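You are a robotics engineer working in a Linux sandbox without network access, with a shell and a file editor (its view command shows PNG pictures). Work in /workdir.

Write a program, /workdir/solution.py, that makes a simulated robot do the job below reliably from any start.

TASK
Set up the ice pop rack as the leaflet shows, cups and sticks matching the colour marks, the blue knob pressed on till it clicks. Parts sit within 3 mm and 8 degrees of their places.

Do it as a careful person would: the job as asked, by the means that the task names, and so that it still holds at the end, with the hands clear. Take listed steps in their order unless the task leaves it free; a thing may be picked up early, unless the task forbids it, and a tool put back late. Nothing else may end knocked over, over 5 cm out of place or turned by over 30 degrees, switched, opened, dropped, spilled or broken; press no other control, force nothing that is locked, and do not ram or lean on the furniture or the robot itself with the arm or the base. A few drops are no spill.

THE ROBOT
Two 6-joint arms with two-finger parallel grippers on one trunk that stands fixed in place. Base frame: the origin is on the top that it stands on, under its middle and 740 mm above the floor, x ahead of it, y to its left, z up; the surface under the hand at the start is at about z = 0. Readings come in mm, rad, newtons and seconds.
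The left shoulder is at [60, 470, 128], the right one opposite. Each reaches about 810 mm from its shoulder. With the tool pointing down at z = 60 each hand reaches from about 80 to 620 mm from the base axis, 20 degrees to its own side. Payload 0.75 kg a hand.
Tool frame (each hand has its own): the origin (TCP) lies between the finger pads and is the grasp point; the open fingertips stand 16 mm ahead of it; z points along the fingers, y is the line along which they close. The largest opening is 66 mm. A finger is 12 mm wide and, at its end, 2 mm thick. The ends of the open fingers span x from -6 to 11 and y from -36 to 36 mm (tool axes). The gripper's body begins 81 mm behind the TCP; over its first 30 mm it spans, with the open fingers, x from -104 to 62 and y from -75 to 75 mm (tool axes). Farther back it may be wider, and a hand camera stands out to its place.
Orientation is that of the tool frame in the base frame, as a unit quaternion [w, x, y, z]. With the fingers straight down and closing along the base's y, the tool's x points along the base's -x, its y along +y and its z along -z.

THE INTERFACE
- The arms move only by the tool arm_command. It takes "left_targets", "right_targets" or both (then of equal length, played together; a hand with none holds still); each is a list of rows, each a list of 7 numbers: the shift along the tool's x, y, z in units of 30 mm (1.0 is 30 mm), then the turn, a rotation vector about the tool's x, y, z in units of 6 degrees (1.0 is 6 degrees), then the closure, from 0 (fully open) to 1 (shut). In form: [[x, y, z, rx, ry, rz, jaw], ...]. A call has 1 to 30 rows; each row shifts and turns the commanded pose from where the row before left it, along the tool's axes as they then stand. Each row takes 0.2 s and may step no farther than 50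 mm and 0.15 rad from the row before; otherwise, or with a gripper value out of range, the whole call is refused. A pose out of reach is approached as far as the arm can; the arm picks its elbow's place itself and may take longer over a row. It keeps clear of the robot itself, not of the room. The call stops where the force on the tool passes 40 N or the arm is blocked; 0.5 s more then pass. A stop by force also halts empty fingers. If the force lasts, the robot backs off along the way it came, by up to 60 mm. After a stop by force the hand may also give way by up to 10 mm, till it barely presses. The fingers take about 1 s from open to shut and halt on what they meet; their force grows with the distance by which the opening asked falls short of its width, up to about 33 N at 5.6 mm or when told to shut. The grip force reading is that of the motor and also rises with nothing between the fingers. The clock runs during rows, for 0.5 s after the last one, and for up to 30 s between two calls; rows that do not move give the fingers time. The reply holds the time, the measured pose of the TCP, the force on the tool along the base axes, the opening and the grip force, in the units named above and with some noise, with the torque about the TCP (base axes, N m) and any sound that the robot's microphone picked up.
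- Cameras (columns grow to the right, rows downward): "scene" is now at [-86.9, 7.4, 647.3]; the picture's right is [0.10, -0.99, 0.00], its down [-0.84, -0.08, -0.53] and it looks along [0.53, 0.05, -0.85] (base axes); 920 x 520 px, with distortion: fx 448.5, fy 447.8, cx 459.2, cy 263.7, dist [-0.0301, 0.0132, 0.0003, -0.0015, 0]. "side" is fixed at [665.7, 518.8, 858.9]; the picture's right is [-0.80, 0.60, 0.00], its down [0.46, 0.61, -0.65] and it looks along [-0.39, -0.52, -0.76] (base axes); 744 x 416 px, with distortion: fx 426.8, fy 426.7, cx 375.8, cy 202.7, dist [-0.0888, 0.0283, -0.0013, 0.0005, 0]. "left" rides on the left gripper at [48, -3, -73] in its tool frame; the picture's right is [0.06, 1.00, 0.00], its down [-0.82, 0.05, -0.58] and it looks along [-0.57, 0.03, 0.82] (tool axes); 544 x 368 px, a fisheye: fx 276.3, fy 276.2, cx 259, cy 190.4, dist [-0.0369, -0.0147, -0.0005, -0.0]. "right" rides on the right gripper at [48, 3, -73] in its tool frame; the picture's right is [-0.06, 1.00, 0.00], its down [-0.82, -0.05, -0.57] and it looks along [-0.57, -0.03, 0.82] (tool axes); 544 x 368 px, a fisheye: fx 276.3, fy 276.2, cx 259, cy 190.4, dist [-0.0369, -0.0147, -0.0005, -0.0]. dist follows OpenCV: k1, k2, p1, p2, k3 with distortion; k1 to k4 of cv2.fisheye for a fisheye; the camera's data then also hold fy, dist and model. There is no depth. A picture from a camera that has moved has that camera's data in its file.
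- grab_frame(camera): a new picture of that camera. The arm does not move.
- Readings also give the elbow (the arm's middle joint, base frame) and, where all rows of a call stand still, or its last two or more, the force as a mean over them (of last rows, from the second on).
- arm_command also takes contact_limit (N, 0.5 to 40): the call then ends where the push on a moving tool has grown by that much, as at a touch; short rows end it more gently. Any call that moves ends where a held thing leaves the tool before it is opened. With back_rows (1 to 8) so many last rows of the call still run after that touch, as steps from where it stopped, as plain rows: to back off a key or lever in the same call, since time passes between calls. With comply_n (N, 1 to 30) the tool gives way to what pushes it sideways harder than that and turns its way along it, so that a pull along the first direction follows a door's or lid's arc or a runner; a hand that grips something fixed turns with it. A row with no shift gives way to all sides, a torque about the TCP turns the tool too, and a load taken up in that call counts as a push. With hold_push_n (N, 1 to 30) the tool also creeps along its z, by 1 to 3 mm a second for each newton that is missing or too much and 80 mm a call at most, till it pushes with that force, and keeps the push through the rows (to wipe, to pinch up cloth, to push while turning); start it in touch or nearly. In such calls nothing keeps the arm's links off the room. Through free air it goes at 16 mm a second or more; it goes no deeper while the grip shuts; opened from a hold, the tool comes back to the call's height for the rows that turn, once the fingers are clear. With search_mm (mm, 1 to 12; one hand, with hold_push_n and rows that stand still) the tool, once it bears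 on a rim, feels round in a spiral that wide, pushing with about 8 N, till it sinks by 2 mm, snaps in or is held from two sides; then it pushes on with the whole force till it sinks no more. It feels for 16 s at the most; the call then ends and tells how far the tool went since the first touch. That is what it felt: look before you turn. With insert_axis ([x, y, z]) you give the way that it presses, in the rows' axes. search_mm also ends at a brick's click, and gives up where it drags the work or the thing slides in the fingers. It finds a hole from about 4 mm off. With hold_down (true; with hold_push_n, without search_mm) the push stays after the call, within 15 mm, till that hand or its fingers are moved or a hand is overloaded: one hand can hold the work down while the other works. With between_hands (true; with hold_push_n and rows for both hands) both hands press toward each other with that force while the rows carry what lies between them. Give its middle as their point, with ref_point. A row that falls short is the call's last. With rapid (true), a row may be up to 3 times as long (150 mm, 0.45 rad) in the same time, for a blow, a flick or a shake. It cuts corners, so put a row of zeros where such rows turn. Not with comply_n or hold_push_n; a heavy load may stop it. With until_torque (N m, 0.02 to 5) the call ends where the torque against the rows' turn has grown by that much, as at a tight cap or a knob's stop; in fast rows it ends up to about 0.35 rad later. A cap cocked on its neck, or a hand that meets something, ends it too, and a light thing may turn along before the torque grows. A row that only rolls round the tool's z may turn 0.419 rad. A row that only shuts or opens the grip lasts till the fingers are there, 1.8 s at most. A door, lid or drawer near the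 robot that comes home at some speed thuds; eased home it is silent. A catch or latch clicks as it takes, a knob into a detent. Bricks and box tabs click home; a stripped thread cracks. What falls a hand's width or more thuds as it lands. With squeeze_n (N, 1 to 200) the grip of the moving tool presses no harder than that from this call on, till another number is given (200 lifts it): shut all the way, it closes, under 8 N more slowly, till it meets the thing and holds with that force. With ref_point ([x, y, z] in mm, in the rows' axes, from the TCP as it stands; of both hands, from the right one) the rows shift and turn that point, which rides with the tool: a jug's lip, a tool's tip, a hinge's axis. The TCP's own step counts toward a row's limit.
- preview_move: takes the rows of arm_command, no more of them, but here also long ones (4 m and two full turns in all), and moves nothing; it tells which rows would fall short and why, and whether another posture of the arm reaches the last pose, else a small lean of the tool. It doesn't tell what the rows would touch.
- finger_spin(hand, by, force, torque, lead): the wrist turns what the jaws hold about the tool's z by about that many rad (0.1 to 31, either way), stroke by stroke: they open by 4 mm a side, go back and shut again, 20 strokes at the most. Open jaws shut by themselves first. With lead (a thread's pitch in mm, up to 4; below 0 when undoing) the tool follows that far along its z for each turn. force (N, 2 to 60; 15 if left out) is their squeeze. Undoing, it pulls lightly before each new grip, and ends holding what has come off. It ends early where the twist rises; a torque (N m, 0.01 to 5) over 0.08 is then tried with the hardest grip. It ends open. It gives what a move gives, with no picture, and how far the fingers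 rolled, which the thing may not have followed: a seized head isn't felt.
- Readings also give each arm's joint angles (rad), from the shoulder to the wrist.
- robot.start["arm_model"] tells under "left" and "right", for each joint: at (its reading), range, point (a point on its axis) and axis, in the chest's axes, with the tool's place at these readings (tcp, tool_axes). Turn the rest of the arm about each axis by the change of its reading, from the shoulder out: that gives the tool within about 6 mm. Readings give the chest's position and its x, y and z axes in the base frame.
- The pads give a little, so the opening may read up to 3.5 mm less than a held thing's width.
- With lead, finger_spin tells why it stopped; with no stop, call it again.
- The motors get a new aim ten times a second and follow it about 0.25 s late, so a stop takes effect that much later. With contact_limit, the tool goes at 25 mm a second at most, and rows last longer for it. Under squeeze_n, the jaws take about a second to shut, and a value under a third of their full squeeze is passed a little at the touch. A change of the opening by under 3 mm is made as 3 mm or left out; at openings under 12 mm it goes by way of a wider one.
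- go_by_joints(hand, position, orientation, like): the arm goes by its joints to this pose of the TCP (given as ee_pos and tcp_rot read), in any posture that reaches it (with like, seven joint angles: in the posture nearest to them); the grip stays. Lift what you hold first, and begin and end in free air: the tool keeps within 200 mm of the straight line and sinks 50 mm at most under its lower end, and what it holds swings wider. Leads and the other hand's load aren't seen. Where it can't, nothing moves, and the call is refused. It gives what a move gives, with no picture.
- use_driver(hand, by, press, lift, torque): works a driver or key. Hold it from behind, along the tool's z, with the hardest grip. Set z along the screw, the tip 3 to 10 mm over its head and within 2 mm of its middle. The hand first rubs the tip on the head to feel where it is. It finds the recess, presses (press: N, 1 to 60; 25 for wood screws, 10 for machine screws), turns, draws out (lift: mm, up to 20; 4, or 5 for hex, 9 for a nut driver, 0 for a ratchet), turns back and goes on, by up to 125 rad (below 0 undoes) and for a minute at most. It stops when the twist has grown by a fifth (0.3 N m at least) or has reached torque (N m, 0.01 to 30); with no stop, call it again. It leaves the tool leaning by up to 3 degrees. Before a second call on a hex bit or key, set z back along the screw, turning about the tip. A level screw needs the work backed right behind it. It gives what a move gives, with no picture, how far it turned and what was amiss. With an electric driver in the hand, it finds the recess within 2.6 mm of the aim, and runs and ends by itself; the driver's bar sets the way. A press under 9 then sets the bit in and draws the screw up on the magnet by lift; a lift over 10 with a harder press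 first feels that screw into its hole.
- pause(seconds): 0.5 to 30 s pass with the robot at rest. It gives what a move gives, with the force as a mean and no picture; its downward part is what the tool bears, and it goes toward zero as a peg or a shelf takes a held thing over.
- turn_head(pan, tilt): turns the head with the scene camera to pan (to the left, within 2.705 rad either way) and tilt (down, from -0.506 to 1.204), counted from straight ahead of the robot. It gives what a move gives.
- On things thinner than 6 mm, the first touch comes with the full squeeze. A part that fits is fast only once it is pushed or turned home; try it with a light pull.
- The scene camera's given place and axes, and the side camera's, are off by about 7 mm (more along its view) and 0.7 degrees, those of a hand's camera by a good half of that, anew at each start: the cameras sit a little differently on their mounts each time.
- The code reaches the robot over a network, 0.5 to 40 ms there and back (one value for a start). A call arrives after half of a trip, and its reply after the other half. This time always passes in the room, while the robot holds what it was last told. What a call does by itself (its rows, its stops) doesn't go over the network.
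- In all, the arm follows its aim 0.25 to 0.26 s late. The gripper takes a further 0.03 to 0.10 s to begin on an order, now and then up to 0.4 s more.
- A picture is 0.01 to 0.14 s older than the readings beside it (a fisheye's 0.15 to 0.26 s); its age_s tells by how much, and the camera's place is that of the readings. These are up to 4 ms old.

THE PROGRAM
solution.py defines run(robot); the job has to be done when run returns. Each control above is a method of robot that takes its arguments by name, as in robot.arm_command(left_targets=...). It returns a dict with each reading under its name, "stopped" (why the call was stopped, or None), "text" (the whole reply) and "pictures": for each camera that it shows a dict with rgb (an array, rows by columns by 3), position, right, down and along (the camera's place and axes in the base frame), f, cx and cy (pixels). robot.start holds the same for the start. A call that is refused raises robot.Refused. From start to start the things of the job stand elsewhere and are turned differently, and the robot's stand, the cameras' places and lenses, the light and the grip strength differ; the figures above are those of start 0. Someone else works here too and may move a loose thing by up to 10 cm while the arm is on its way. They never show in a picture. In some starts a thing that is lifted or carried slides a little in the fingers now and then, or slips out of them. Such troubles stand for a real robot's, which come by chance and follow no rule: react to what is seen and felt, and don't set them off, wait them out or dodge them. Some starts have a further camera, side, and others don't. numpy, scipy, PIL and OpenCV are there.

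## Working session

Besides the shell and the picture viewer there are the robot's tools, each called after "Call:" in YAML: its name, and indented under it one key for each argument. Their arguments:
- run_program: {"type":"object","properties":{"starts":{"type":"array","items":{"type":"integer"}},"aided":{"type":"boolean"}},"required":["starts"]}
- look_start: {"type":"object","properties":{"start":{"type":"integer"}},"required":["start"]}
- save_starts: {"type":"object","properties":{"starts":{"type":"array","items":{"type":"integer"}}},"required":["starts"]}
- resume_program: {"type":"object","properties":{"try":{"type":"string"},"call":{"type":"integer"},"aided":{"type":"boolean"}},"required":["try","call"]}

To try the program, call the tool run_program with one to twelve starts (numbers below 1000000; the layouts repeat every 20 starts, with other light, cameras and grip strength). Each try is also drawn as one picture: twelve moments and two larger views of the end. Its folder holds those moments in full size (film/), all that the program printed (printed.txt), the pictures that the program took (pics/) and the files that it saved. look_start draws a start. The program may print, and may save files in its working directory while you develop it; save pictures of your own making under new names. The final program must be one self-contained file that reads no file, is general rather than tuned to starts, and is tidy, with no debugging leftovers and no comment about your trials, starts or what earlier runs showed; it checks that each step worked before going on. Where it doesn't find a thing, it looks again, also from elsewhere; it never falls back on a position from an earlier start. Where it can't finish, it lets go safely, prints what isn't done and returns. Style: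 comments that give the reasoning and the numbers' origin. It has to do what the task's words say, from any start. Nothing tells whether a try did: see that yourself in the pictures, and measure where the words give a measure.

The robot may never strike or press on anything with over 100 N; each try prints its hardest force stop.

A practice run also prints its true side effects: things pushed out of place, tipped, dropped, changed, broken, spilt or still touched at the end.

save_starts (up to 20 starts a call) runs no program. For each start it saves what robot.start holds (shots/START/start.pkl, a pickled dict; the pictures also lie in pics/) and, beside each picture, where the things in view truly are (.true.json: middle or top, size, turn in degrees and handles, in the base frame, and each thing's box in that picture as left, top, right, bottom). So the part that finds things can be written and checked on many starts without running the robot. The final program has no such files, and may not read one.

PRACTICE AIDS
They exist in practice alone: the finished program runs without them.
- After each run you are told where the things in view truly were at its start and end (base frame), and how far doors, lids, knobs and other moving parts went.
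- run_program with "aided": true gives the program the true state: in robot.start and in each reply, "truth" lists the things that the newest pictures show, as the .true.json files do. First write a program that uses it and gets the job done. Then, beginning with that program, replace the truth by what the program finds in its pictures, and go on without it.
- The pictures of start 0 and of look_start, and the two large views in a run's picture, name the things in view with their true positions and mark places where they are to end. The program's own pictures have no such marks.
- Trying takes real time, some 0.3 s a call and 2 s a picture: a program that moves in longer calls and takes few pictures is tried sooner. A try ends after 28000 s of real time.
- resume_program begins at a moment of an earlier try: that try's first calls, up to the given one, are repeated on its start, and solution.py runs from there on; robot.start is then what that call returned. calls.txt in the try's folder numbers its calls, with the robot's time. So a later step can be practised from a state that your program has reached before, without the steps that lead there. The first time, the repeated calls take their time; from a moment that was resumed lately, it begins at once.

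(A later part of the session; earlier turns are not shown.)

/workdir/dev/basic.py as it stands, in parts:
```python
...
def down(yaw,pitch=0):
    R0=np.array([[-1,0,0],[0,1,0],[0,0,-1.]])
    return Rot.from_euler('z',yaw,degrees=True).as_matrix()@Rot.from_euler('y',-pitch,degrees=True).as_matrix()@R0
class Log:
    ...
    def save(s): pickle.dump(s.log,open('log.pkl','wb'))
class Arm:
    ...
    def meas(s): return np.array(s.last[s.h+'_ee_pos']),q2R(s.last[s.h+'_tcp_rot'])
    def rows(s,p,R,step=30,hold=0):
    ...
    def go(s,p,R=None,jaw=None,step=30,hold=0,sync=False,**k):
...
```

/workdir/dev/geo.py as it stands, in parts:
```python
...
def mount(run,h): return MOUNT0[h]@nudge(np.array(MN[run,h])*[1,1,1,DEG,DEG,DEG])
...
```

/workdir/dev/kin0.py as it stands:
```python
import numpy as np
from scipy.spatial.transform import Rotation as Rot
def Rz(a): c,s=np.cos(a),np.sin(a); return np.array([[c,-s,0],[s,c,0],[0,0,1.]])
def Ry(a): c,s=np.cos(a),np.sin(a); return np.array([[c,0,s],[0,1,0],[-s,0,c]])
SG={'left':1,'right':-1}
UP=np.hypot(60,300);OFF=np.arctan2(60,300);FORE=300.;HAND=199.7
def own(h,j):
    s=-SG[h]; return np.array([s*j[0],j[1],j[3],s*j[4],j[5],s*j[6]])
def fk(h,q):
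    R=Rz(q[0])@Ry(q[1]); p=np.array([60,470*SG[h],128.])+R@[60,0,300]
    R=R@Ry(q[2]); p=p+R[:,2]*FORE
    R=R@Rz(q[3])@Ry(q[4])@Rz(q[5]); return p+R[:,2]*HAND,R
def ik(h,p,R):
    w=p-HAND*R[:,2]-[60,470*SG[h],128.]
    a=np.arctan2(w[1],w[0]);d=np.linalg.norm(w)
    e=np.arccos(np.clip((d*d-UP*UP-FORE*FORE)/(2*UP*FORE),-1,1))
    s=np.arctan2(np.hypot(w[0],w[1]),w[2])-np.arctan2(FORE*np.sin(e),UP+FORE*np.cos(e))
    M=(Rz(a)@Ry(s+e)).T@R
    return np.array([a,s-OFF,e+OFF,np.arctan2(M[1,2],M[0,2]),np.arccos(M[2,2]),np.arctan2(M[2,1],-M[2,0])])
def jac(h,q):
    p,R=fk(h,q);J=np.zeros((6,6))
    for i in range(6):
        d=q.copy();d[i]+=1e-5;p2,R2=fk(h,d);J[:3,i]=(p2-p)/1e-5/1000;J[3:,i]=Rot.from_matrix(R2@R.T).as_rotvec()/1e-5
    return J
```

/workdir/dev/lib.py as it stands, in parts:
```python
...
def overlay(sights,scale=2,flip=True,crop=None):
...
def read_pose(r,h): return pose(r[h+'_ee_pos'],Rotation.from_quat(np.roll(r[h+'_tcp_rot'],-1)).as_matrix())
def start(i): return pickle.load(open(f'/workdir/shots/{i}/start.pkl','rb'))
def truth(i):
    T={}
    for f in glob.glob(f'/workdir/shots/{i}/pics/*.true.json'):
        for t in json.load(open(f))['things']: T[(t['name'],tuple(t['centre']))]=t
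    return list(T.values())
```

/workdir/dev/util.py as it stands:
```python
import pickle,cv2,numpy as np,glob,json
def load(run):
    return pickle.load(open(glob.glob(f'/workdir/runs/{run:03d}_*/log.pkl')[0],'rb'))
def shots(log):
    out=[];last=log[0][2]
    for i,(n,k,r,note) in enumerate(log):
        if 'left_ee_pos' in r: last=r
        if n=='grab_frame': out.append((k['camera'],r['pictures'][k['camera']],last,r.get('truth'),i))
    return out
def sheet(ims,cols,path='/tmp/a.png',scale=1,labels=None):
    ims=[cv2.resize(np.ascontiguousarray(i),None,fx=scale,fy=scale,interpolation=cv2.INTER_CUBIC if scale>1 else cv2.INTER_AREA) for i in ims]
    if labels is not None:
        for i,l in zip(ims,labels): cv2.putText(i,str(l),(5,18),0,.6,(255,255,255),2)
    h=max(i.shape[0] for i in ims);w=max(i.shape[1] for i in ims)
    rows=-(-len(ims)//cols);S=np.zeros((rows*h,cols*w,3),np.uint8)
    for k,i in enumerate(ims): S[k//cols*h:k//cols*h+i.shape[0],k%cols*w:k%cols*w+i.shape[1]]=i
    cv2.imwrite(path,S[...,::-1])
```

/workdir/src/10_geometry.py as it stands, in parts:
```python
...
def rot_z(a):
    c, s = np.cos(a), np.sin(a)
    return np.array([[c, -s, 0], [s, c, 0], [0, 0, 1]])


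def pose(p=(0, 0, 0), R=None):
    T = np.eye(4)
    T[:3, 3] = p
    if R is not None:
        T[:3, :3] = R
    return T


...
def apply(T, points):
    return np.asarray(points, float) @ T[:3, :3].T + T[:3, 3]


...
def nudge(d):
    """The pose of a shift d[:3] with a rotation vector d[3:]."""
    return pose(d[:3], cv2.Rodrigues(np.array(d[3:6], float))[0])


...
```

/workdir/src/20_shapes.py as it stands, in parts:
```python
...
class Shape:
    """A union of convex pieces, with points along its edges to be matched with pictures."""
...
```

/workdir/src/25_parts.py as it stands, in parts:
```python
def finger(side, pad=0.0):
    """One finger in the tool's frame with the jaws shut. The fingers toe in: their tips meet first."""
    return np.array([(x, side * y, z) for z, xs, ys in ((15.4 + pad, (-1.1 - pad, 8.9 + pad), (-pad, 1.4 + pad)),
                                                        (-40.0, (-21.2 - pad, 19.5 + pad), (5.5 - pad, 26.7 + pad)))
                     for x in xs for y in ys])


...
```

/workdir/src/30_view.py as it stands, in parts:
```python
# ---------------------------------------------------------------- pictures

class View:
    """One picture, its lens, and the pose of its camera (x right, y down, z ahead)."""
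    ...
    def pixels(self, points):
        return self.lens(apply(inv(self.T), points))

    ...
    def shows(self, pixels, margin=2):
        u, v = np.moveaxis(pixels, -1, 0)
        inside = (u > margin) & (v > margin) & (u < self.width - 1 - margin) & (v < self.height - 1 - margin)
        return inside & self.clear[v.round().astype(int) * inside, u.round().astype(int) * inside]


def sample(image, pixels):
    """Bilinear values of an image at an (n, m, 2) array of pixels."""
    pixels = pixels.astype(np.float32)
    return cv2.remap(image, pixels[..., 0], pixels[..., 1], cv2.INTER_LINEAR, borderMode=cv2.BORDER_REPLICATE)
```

View /tmp/a.png

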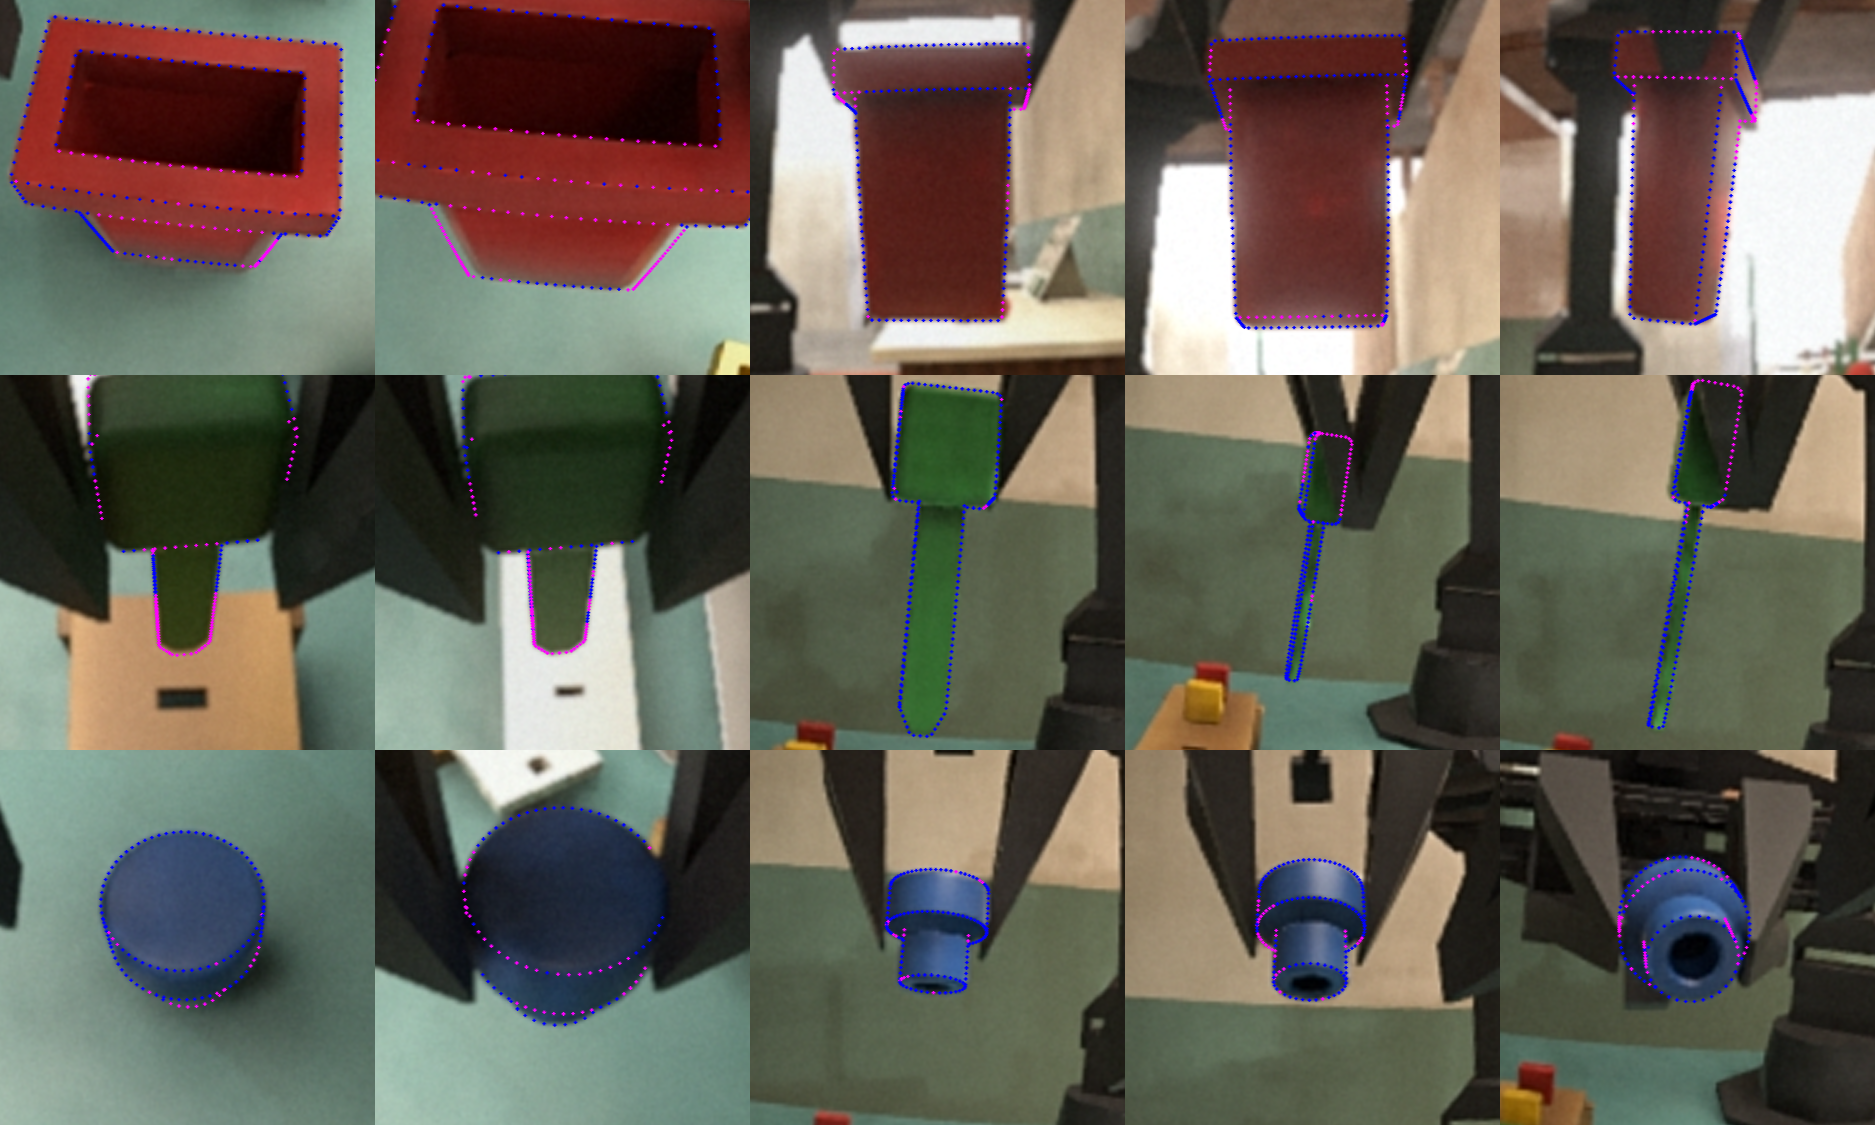

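```bash
cd /workdir
cd dev; cat > m8.py <<'EOF'
from lib import *
import kin0
def grav(h,q):
    a=q[1];f=q[1]+q[2];p,R=kin0.fk(h,q);rad=np.array([np.cos(q[0]),np.sin(q[0]),0]);t=R[:,2]@rad
    return np.array([1.6*np.sin(a+.2)*.306*1.6+1.2*np.sin(f)*.3+.08*t,1.2*np.sin(f)*.3+.08*t])
for run in (3,4):
    log=load(run);prev={};D={'left':[],'right':[]}
    for i,(n,k,r,note) in enumerate(log):
        if n!='arm_command': continue
        if r['stopped']: break
        h,p,R=note;q=kin0.own(h,r[h+'_joint angles']);qc=kin0.ik(h,p,R);rows=np.array(k[h+'_targets'])
        mv=rows[np.abs(rows[:,:6]).sum(1)>1e-6]
        if len(mv):
            Tb=pose(p,R)@inv(nudge(np.r_[mv[-1,:3]*30,mv[-1,3:6]*6*DEG]));last=qc-kin0.ik(h,Tb[:3,3],Tb[:3,:3])
            if h in prev: D[h].append((last,q-prev[h],qc-q,grav(h,q)))
        prev[h]=q
    for h in D:
        last,dq,lag,G=(np.array(x) for x in zip(*D[h]));print(run,h)
        for j in range(6):
            o=''
            for s in (1,-1):
                m=(s*last[:,j]>.008)&(s*dq[:,j]>.03);y=lag[m,j]*1000
                o+=f'  {s:+d}: n={m.sum()} {y.mean():6.1f} sd {y.std():4.1f}'
                if j in(1,2) and m.sum()>3:
                    g=G[m,j-1];c=np.polyfit(g,y,1);o+=f' slope {c[0]:5.1f} (g {g.min():.2f}-{g.max():.2f}) res {np.std(y-np.polyval(c,g)):.1f}'
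            print('  j',j,o)
EOF
python3 m8.py 2>/dev/null; cat > m9.py <<'EOF'
from geo import *
S=shots(load(4))
B=Shape([box(-36,22,-75,75,-111,-81),box(-104,-58,-22,22,-125,-78),box(40,62,-8,8,-88,-68),box(-28,28,-28,28,-200,-111)]+[finger(s)+[0,s*12,0] for s in (-1,1)],2)
ims=[]
for i in (19,21,22,49,50,35):
    h,pic,r,_,_=S[i];o='left' if h=='right' else 'right';v=View(pic);v.rgb=(255*(v.rgb/255)**.6).astype(np.uint8)
    T=inv(read_pose(r,h)@mount(4,h))@read_pose(r,o)
    ims.append(overlay([(v,B,T,[],None)],2,crop=(130,130,420,368)))
sheet(ims,3)
EOF
python3 m9.py
```

```text
3 left
  j 0   +1: n=4   -0.5 sd  6.1  -1: n=6   -2.2 sd  0.9
  j 1   +1: n=5    9.0 sd  3.7 slope -30.0 (g 0.72-0.97) res 2.5  -1: n=3  -20.8 sd 11.1
  j 2   +1: n=6    8.0 sd  2.3 slope -73.8 (g 0.34-0.38) res 2.1  -1: n=6   -4.6 sd  6.1 slope  14.2 (g 0.36-0.40) res 6.1
  j 3   +1: n=3   -2.9 sd  1.8  -1: n=6   -6.0 sd  3.7
  j 4   +1: n=5    0.4 sd  5.2  -1: n=6   -6.9 sd  2.7
  j 5   +1: n=8    3.0 sd  3.0  -1: n=8   -4.9 sd  6.3
3 right
  j 0   +1: n=8    3.3 sd  1.5  -1: n=6    0.5 sd  3.5
  j 1   +1: n=8    9.4 sd  1.3 slope   0.7 (g 0.57-0.83) res 1.3  -1: n=6  -24.2 sd  4.6 slope -25.1 (g 0.20-0.70) res 1.7
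  j 2   +1: n=5    6.7 sd  3.0 slope -34.3 (g 0.31-0.37) res 2.9  -1: n=10   -3.8 sd  2.6 slope -23.9 (g 0.33-0.39) res 2.6
  j 3   +1: n=7    5.5 sd  2.0  -1: n=4    0.1 sd  2.4
  j 4   +1: n=7   -0.5 sd  2.6  -1: n=9   -6.1 sd  3.1
  j 5   +1: n=8    4.0 sd  3.4  -1: n=11   -3.4 sd  3.1
4 left
  j 0   +1: n=4    2.5 sd  2.1  -1: n=3   -1.0 sd  0.6
  j 1   +1: n=8   12.3 sd  5.1 slope  -8.8 (g 0.22-0.83) res 4.8  -1: n=4  -10.5 sd  2.5 slope -33.1 (g 0.19-0.34) res 1.4
  j 2   +1: n=9    9.4 sd  3.4 slope  34.8 (g 0.31-0.36) res 3.3  -1: n=6  -14.0 sd  4.8 slope 128.0 (g 0.35-0.40) res 4.1
  j 3   +1: n=3    1.6 sd  4.6  -1: n=5  -10.7 sd  3.8
  j 4   +1: n=7    6.8 sd  3.7  -1: n=9   -3.1 sd  5.5
  j 5   +1: n=6    8.3 sd  6.1  -1: n=5   -0.8 sd  3.8
4 right
  j 0   +1: n=7    2.2 sd  5.3  -1: n=3   -1.6 sd  1.2
  j 1   +1: n=16    3.2 sd 10.8 slope -31.2 (g 0.29-0.84) res 9.7  -1: n=1   -8.9 sd  0.0
  j 2   +1: n=11    4.2 sd  7.3 slope -97.0 (g 0.27-0.38) res 6.6  -1: n=10  -16.7 sd  6.6 slope  78.2 (g 0.35-0.40) res 6.4
  j 3   +1: n=6    6.5 sd  6.0  -1: n=5   -3.4 sd  3.6
  j 4   +1: n=10   10.3 sd  4.7  -1: n=10    0.1 sd  6.5
  j 5   +1: n=7   -0.9 sd  4.9  -1: n=7   -1.6 sd  5.7
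```

View /tmp/a.png

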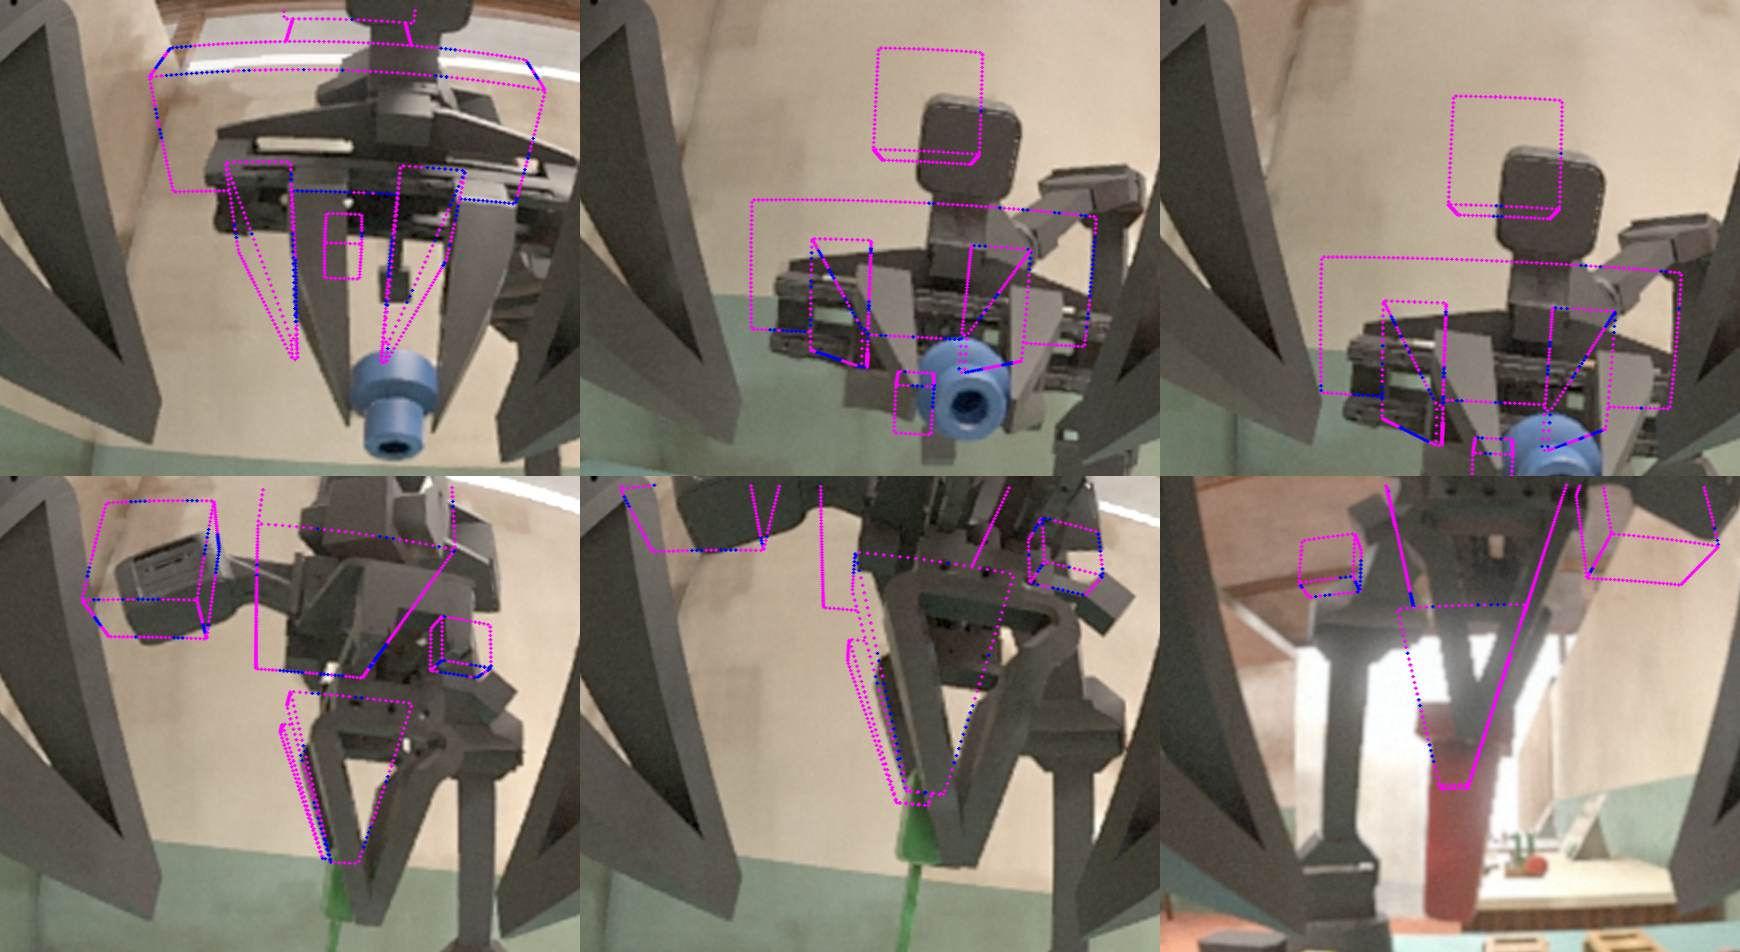

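```bash
cd /workdir
(cat dev/basic.py dev/kin0.py; cat <<'EOF'
def run(robot):
    robot=Log(robot)
    try: work(robot)
    finally: robot.save()
def work(robot):
    np.set_printoptions(suppress=True,linewidth=200,precision=1)
    R=Arm(robot,'right');R.quiet=True;h='right'
    def extra(r): return r['text'].split('head pan')[-1][22:][:400]
    def sync(p,Rm):
        q=Rot.from_matrix(Rm).as_quat()
        r=robot.go_by_joints(hand=h,position=[float(x) for x in p],orientation=[float(x) for x in np.roll(q,1)])
        R.p=np.array(p,float);R.R=Rm;R.last=r;print('gbj',r['time_s'],R.meas()[0]-p,(ik(h,p,Rm)-ik(h,*R.meas()))*1000,r['stopped'],extra(r))
    print(robot.preview_move(right_targets=[[0.]*7])['text'][:600])
    sync([330,-130,190],down(90,15))
    R.go(R.p,hold=1);print(R.meas()[0]-R.p)
    sync([330,-130,190],down(90,15))
    print(robot.preview_move(right_targets=[[0.]*7])['text'][:600])
    q0=ik(h,R.p,R.R)
    for j,st in ((0,2),(1,5),(2,3),(3,2),(4,2),(5,3)):
        q=q0.copy();out=[];others=[]
        for d in [8]+[1]*5+[-1]*12+[-8,1,1,1,1,1,1,1,1,1]:
            q[j]+=d*st/1000;R.go(*fk(h,q));m=ik(h,*R.meas());out.append((m[j]-q0[j])*1000);others.append(m)
        print(j,st,np.array(out),'others sd',np.std(others,0)*1000)
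        R.go(*fk(h,q0))
    R.go([200,-230,190],down(60,0));R.go([150,-230,40],down(60,0),jaw=.9)
    for z in list(range(30,-30,-5))+list(range(-25,45,5)):
        r=R.go([150,-230,z],hold=2);print(z,R.meas()[0],r['right_contact_force'],(ik(h,R.p,R.R)-ik(h,*R.meas()))*1000)
EOF
) > solution.py
```

```text
(no output)
```

Call:
run_program:
  starts: [1]

```text
start 1: the program ran to its end; ended at 159 s after 207 calls; force stops 4, the hardest at 53 N; side effects: none; picture: runs/005_start1/film.png
truly, at the start (base frame, mm): red ice pop cup middle [209.0, 390.0, 37.0], turned 65.0 degrees; red ice pop stick middle [247.0, -370.0, 48.0], turned -123.0 degrees; yellow ice pop cup middle [124.0, 175.0, 37.0], turned 30.0 degrees; yellow ice pop stick middle [478.0, -230.0, 48.0], turned -102.0 degrees; green ice pop cup middle [305.0, 396.0, 37.0], turned -47.0 degrees; green ice pop stick middle [303.0, -283.0, 48.0], turned -123.0 degrees; yellow ice pop cup middle [169.0, 261.0, 37.0], turned 73.0 degrees; yellow ice pop stick middle [275.0, -326.0, 48.0], turned -123.0 degrees; green ice pop cup middle [129.0, 78.0, 37.0], turned -172.0 degrees; green ice pop stick middle [457.0, -331.0, 48.0], turned -102.0 degrees; red ice pop cup middle [486.0, 11.0, 37.0], turned -59.0 degrees; red ice pop stick middle [468.0, -280.0, 48.0], turned -102.0 degrees; stick guide middle [237.0, -54.0, 18.0], turned -98.0 degrees; lock knob middle [111.0, 2.0, 13.0], turned 6.0 degrees; cup rest middle [385.0, 255.0, 33.0], turned -90.0 degrees; cup rest middle [270.0, 255.0, 33.0], turned -90.0 degrees
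truly, at the end (base frame, mm): red ice pop cup middle [209.0, 390.0, 37.0], turned 65.0 degrees; red ice pop stick middle [247.0, -370.0, 48.0], turned -123.0 degrees; yellow ice pop cup middle [124.0, 175.0, 37.0], turned 30.0 degrees; yellow ice pop stick middle [478.0, -230.0, 48.0], turned -102.0 degrees; green ice pop cup middle [305.0, 396.0, 37.0], turned -47.0 degrees; green ice pop stick middle [303.0, -283.0, 48.0], turned -123.0 degrees; yellow ice pop cup middle [169.0, 261.0, 37.0], turned 73.0 degrees; yellow ice pop stick middle [275.0, -326.0, 48.0], turned -123.0 degrees; green ice pop cup middle [129.0, 78.0, 37.0], turned -172.0 degrees; green ice pop stick middle [457.0, -331.0, 48.0], turned -102.0 degrees; red ice pop cup middle [486.0, 11.0, 37.0], turned -59.0 degrees; red ice pop stick middle [468.0, -280.0, 48.0], turned -102.0 degrees; stick guide middle [237.0, -54.0, 18.0], turned -98.0 degrees; lock knob middle [111.0, 2.0, 13.0], turned 6.0 degrees; stick rest middle [275.0, -326.0, 31.0], turned -123.0 degrees; wooden rest middle [237.0, -54.0, 7.0], turned -98.0 degrees
 36.2] rot [-0.9 -0.1 -0.1] F [-0.1, -2.2, -8.2] w 7.3 None
-20 [ 148.6 -232.9   16.2] [-0.1, -2.2, -8.2] [  -6.6  116.1   33.1    9.7 -162.9  -15.2]
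right t 146.4 aim [ 150 -230  -15] err [-1.8 -3.8 33.5] rot [-1.4  0.1 -0.1] F [0.9, -0.3, -10.8] w 7.3 None
-15 [ 148.2 -233.8   18.5] [0.9, -0.3, -10.8] [  -6.4  102.9   35.6    8.8 -162.1  -14.3]
right t 147.5 aim [ 150 -230  -10] err [-1.7 -4.  33.6] rot [-1.3  0.   0. ] F [0.9, 0.3, -11.2] w 7.3 None
-10 [ 148.3 -234.    23.6] [0.9, 0.3, -11.2] [  -6.8  102.3   36.3   10.4 -160.6  -13.9]
right t 148.6 aim [ 150 -230   -5] err [-2.1 -3.4 34. ] rot [-1.2  0.1  0. ] F [1.7, 0.6, -10.9] w 7.3 None
-5 [ 147.9 -233.4   29. ] [1.7, 0.6, -10.9] [  -7.9  100.5   39.6    8.2 -160.8  -13.3]
right t 149.7 aim [ 150 -230    0] err [-2.2 -3.7 33.2] rot [-1.3  0.   0. ] F [0.3, 1.5, -10.5] w 7.3 None
0 [ 147.8 -233.7   33.2] [0.3, 1.5, -10.5] [  -9.1   96.1   40.3   10.  -158.5  -15.6]
right t 150.8 aim [ 150 -230    5] err [-2.2 -3.4 33.7] rot [-1.3  0.   0. ] F [2.0, 0.9, -10.6] w 7.3 None
5 [ 147.8 -233.4   38.7] [2.0, 0.9, -10.6] [  -9.5   94.1   44.1    9.8 -160.3  -15.7]
right t 151.9 aim [ 150 -230   10] err [-1.8 -2.6 33.9] rot [-1.2  0.1  0. ] F [0.4, 2.3, -10.2] w 7.3 None
10 [ 148.2 -232.6   43.9] [0.4, 2.3, -10.2] [  -7.9   90.2   48.6    7.8 -159.6  -12.7]
right t 153.0 aim [ 150 -230   15] err [-2.  -2.7 33.3] rot [-1.3  0.   0. ] F [0.9, 0.8, -10.2] w 7.3 None
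15 [ 148.  -232.7   48.3] [0.9, 0.8, -10.2] [  -9.7   85.9   50.     9.5 -158.   -15.4]
right t 154.1 aim [ 150 -230   20] err [-2.  -2.6 33.5] rot [-1.3  0.   0. ] F [1.3, 1.2, -10.2] w 7.3 None
20 [ 148.  -232.6   53.5] [1.3, 1.2, -10.2] [  -9.8   83.6   52.6    9.4 -158.3  -15.3]
right t 155.2 aim [ 150 -230   25] err [-2.2 -3.  33.7] rot [-1.3  0.   0. ] F [0.4, 2.5, -10.5] w 7.3 None
25 [ 147.8 -233.    58.7] [0.4, 2.5, -10.5] [ -10.    82.9   53.4    9.2 -158.4  -15.3]
right t 156.3 aim [ 150 -230   30] err [-2.6 -3.7 33.2] rot [-1.3  0.   0. ] F [0.4, 1.8, -9.2] w 7.3 None
30 [ 147.4 -233.7   63.2] [0.4, 1.8, -9.2] [ -10.5   81.8   51.8    9.1 -155.7  -15.6]
right t 157.4 aim [ 150 -230   35] err [-2.2 -3.  33.7] rot [-1.2  0.1  0. ] F [0.8, 0.6, -9.9] w 7.3 None
35 [ 147.8 -233.    68.7] [0.8, 0.6, -9.9] [  -8.8   78.6   56.4    7.2 -155.8  -12.7]
right t 158.5 aim [ 150 -230   40] err [-2.4 -3.4 33.2] rot [-1.3  0.   0. ] F [0.5, 0.9, -10.0] w 7.3 None
40 [ 147.6 -233.4   73.2] [0.5, 0.9, -10.0] [ -10.2   75.6   56.8    8.9 -154.5  -14.8]
```

```bash
cd /workdir; grep -v '^right t' runs/005_start1/printed.txt | head -28 | cut -c1-420; grep 'stopped' runs/005_start1/printed.txt | head -2 | cut -c1-420
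```

```text
every row is in reach
gbj 2.0 [  0.4   0.5 -11.9] [ -3.  -27.5   1.3   7.   -5.5 -11.3] None 
[  0.4   0.4 -12. ]
gbj 3.6 [  0.3   0.3 -12. ] [ -2.6 -27.2   0.5   6.5  -5.6  -5. ] None 
every row is in reach
0 2 [ 13.9  14.9  18.6  20.5  19.5  22.4  22.5  22.6  21.5  20.7  19.3  13.8  12.4  11.6   7.6   5.8   3.8   2.3 -13.6 -14.  -12.5  -9.2  -7.7  -6.1  -4.5  -2.3   1.    2.7] others sd [12.2  1.7  2.3  2.3  2.4  3. ]
1 5 [42.2 43.3 51.7 51.5 58.7 66.1 66.5 66.5 66.4 66.8 65.4 65.6 65.8 64.1 64.3 57.2 52.6 43.5  2.7  2.1  2.3  2.7  2.2  2.4  2.1  2.6  6.9  7.4] others sd [ 0.7 27.5  1.2  1.3  2.2  1.2]
2 3 [ 17.   24.2  30.6  34.5  35.4  35.1  35.6  36.2  36.5  35.4  34.8  33.9  28.5  27.4  22.   20.4  18.3  15.2  -7.6 -10.5 -10.5 -10.5  -9.6  -6.9  -0.5  -0.9   5.6   9.8] others sd [ 0.5  0.9 17.4  1.7  2.   0.7]
3 2 [  8.2   8.    7.9  16.4  16.4  16.4  16.3  16.3  16.3  16.3  16.3  10.1  10.1  10.1  10.1   6.4   3.9   1.7 -17.  -17.  -14.6 -14.6 -14.6 -14.7 -12.5 -12.6  -4.6   3.8] others sd [ 0.4  0.7  1.2 12.4  1.8  1.1]
4 2 [ 11.7  11.5  11.2  13.3  20.9  21.1  21.1  21.1  21.1  19.4  16.6  16.6  17.   15.1  15.2  15.3   8.7   5.9  -6.6  -9.  -10.8  -9.3  -6.7  -6.7  -7.   -7.6  -5.5   2.4] others sd [ 0.5  0.7  0.9  1.5 11.5  1.1]
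5 3 [ 21.2  24.2  27.6  25.7  25.7  32.1  32.1  32.   32.   31.8  32.1  29.1  24.5  23.   15.8  15.8   9.6   9.5 -16.1 -16.1 -16.1 -16.1 -11.5 -11.6 -11.6  -6.4  -3.5  -3.5] others sd [ 0.6  0.6  1.1  1.7  1.3 18.4]
30 [ 149.9 -230.1   31.2] [-0.3, 0.5, 5.2] [-1.4  2.9  2.1  2.1 -6.2 -4.5]
25 [ 150.1 -229.7   26. ] [0.9, 1.1, 6.6] [-1.   2.8  1.3  1.8 -2.6 -3.9]
20 [ 149.9 -229.1   21. ] [0.1, 1.0, 6.5] [-2.6  1.4  3.   1.8 -2.9 -5.5]
15 [ 149.8 -229.9   15.6] [0.2, 0.4, 10.1] [-1.9  2.6 -0.3  1.8 -0.7 -4.9]
10 [ 149.8 -229.9   15.4] [-1.4, -4.6, 34.2] [ -1.9  16.9   5.2   1.8 -20.5  -4.9]
5 [ 149.8 -229.9   15.5] [-0.6, -3.1, 4.0] [ -5.1  33.4   9.5   7.7 -39.6 -13.3]
0 [ 149.8 -229.9   15.5] [-1.6, -5.7, 22.0] [ -5.1  49.   14.6   7.7 -60.3 -13.3]
-5 [ 149.7 -229.9   15.6] [-0.3, -3.4, 1.8] [ -5.4  65.3  19.4   7.7 -81.4 -13.7]
-10 [ 149.8 -229.9   15.5] [-2.0, -6.0, 21.1] [  -5.1   81.1   23.9    7.7 -101.7  -13.3]
-15 [ 149.7 -229.9   15.6] [-0.7, -4.4, 1.0] [  -6.4   98.9   26.9    9.6 -121.   -16. ]
-20 [ 149.7 -229.9   15.5] [-1.9, -6.1, 20.8] [  -6.4  115.5   30.6    9.6 -141.3  -16. ]
-25 [ 149.7 -229.9   15.6] [-0.9, -4.4, 0.1] [  -6.4  133.    34.2    9.6 -162.3  -16. ]
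-25 [ 149.7 -229.8   15.7] [-0.8, -4.5, -0.8] [  -6.6  133.    34.6    9.6 -162.8  -16.2]
-20 [ 148.6 -232.9   16.2] [-0.1, -2.2, -8.2] [  -6.6  116.1   33.1    9.7 -162.9  -15.2]
-15 [ 148.2 -233.8   18.5] [0.9, -0.3, -10.8] [  -6.4  102.9   35.6    8.8 -162.1  -14.3]
-10 [ 148.3 -234.    23.6] [0.9, 0.3, -11.2] [  -6.8  102.3   36.3   10.4 -160.6  -13.9]
-5 [ 147.9 -233.4   29. ] [1.7, 0.6, -10.9] [  -7.9  100.5   39.6    8.2 -160.8  -13.3]
right t 136.8 aim [ 150 -230    5] err [-0.2  0.1 10.5] rot [ 0.1 -0.3 -0.2] F [-0.6, -3.1, 4.0] w 7.3 stopped in row 2 (right hand): the force on the tool passed its limit at 47 N (the readings are from after the stop); the commanded pose is now the measured one
right t 138.9 aim [ 150 -230   -5] err [-0.3  0.1 20.6] rot [ 0.1 -0.3 -0.2] F [-0.3, -3.4, 1.8] w 7.3 stopped in row 3 (right hand): the force on the tool passed its limit at 53 N (the readings are from after the stop); the commanded pose is now the measured one
```

```bash
cd /workdir
cd dev; cat > m10.py <<'EOF'
from lib import *
P={}
def add(k,v,pts,w):
    U=v.pixels(np.array(pts,float));ok=v.shows(U,6)
    if ok.any(): P.setdefault(k,[]).extend(sample(v.tone,U[ok][None])[0]/w)
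tabs=[]
for i in range(20):
    s=start(i)
    for c in ('scene','left','right'):
        v=View(s['pictures'][c]);t=v.tone.reshape(-1,3)+2
        m=(t[:,1]>1.15*t[:,0])&(t[:,2]>1.1*t[:,0])&(t[:,1]>50)&(t[:,2]<1.15*t[:,1]);tab=np.median(t[m]/t[m][:,1:2],0);lv=np.median(t[m][:,1]);tabs.append([*tab,lv,m.mean(),np.median(abs(v.rgb-v.tone)[m.reshape(v.height,-1)])])
        if c!='scene': continue
        w=tab/[.62,1,.95]
        for th in truth(i):
            n=th['name'];T=pose(th['centre'],rot_z(th['yaw']*DEG))
            if 'cup' in n and 'pop' in n: add(n.split()[0],v,apply(T,[(0,0,z) for z in (-10,0,10,20,30)]),w)
            elif 'knob' in n: add('blue',v,apply(T,[(0,0,8)]),w)
            elif 'guide' in n: add('white',v,apply(T,[(x,0,4) for x in (-90,-50,50,90)]),w)
            elif n in('cup rest','stick rest'): add('wood',v,apply(T,[(x,y,31) for x in (-28,28,-80,80) for y in (-20,20)]),w)
        add('table',v,[(x,y,0) for x in range(50,600,60) for y in (-600,-520,-200,600)],w)
tabs=np.array(tabs);print(np.percentile(tabs,[0,10,50,90,100],axis=0))
im=np.full((700,900,3),255,np.uint8)
col=dict(red=(255,0,0),yellow=(200,200,0),green=(0,160,0),blue=(0,0,255),white=(0,0,0),wood=(140,70,0),table=(0,200,200))
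for k,p in P.items():
    p=np.array(p)+6;a=np.log(p[:,0]/p[:,1]);b=np.log(p[:,2]/p[:,1]);print(k,np.percentile(a,[5,25,50,75,95]),np.percentile(b,[5,25,50,75,95]),np.percentile(p.max(1),[5,50,95]))
    for x,y in zip(a,b): cv2.circle(im,(int(350+250*x),int(200-250*y)),2,col[k],-1)
for g in np.arange(-2,2.1,.5): cv2.line(im,(int(350+250*g),0),(int(350+250*g),700),(200,200,200));cv2.line(im,(0,int(200-250*g)),(900,int(200-250*g)),(200,200,200));cv2.putText(im,str(g),(int(350+250*g),690),0,.4,(0,0,0));cv2.putText(im,str(g),(0,int(200-250*g)),0,.4,(0,0,0))
S=shots(load(3));v=View(S[0][1])
sheet([im,cv2.resize(v.rgb[:330,240:680],None,fx=2.1,fy=2.1,interpolation=cv2.INTER_CUBIC)],2)
EOF
python3 m10.py
```

```text
[[  0.69   1.     0.86 101.45   0.15   0.24]
 [  0.73   1.     0.88 111.9    0.21   0.28]
 [  0.75   1.     0.91 134.76   0.29   0.44]
 [  0.77   1.     0.94 157.8    0.38   0.74]
 [  0.78   1.     0.99 175.09   0.43   0.79]]
red [0.39 0.87 1.01 1.23 1.59] [-0.26 -0.18 -0.13 -0.1  -0.07] [ 59.02 100.43 175.47]
yellow [-0.06  0.02  0.08  0.12  0.22] [-2.27 -1.86 -1.4  -1.14 -0.63] [ 67.24 128.11 212.72]
green [-1.14 -0.98 -0.91 -0.82 -0.57] [-1.02 -0.82 -0.73 -0.66 -0.38] [ 49.09  83.18 159.32]
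white [-0.2  -0.17 -0.14 -0.12 -0.1 ] [-0.08 -0.07 -0.05 -0.03 -0.01] [214.52 238.99 260.65]
blue [-0.61 -0.59 -0.54 -0.48 -0.41] [-0.08  0.05  0.4   0.44  0.46] [ 84.37 141.72 201.12]
wood [-0.44  0.04  0.13  0.17  0.21] [-0.57 -0.5  -0.47 -0.38 -0.08] [ 82.22 117.95 154.84]
table [-0.5  -0.48 -0.46 -0.13 -0.  ] [-0.25 -0.07 -0.06 -0.05 -0.04] [ 40.31 105.49 182.22]
```

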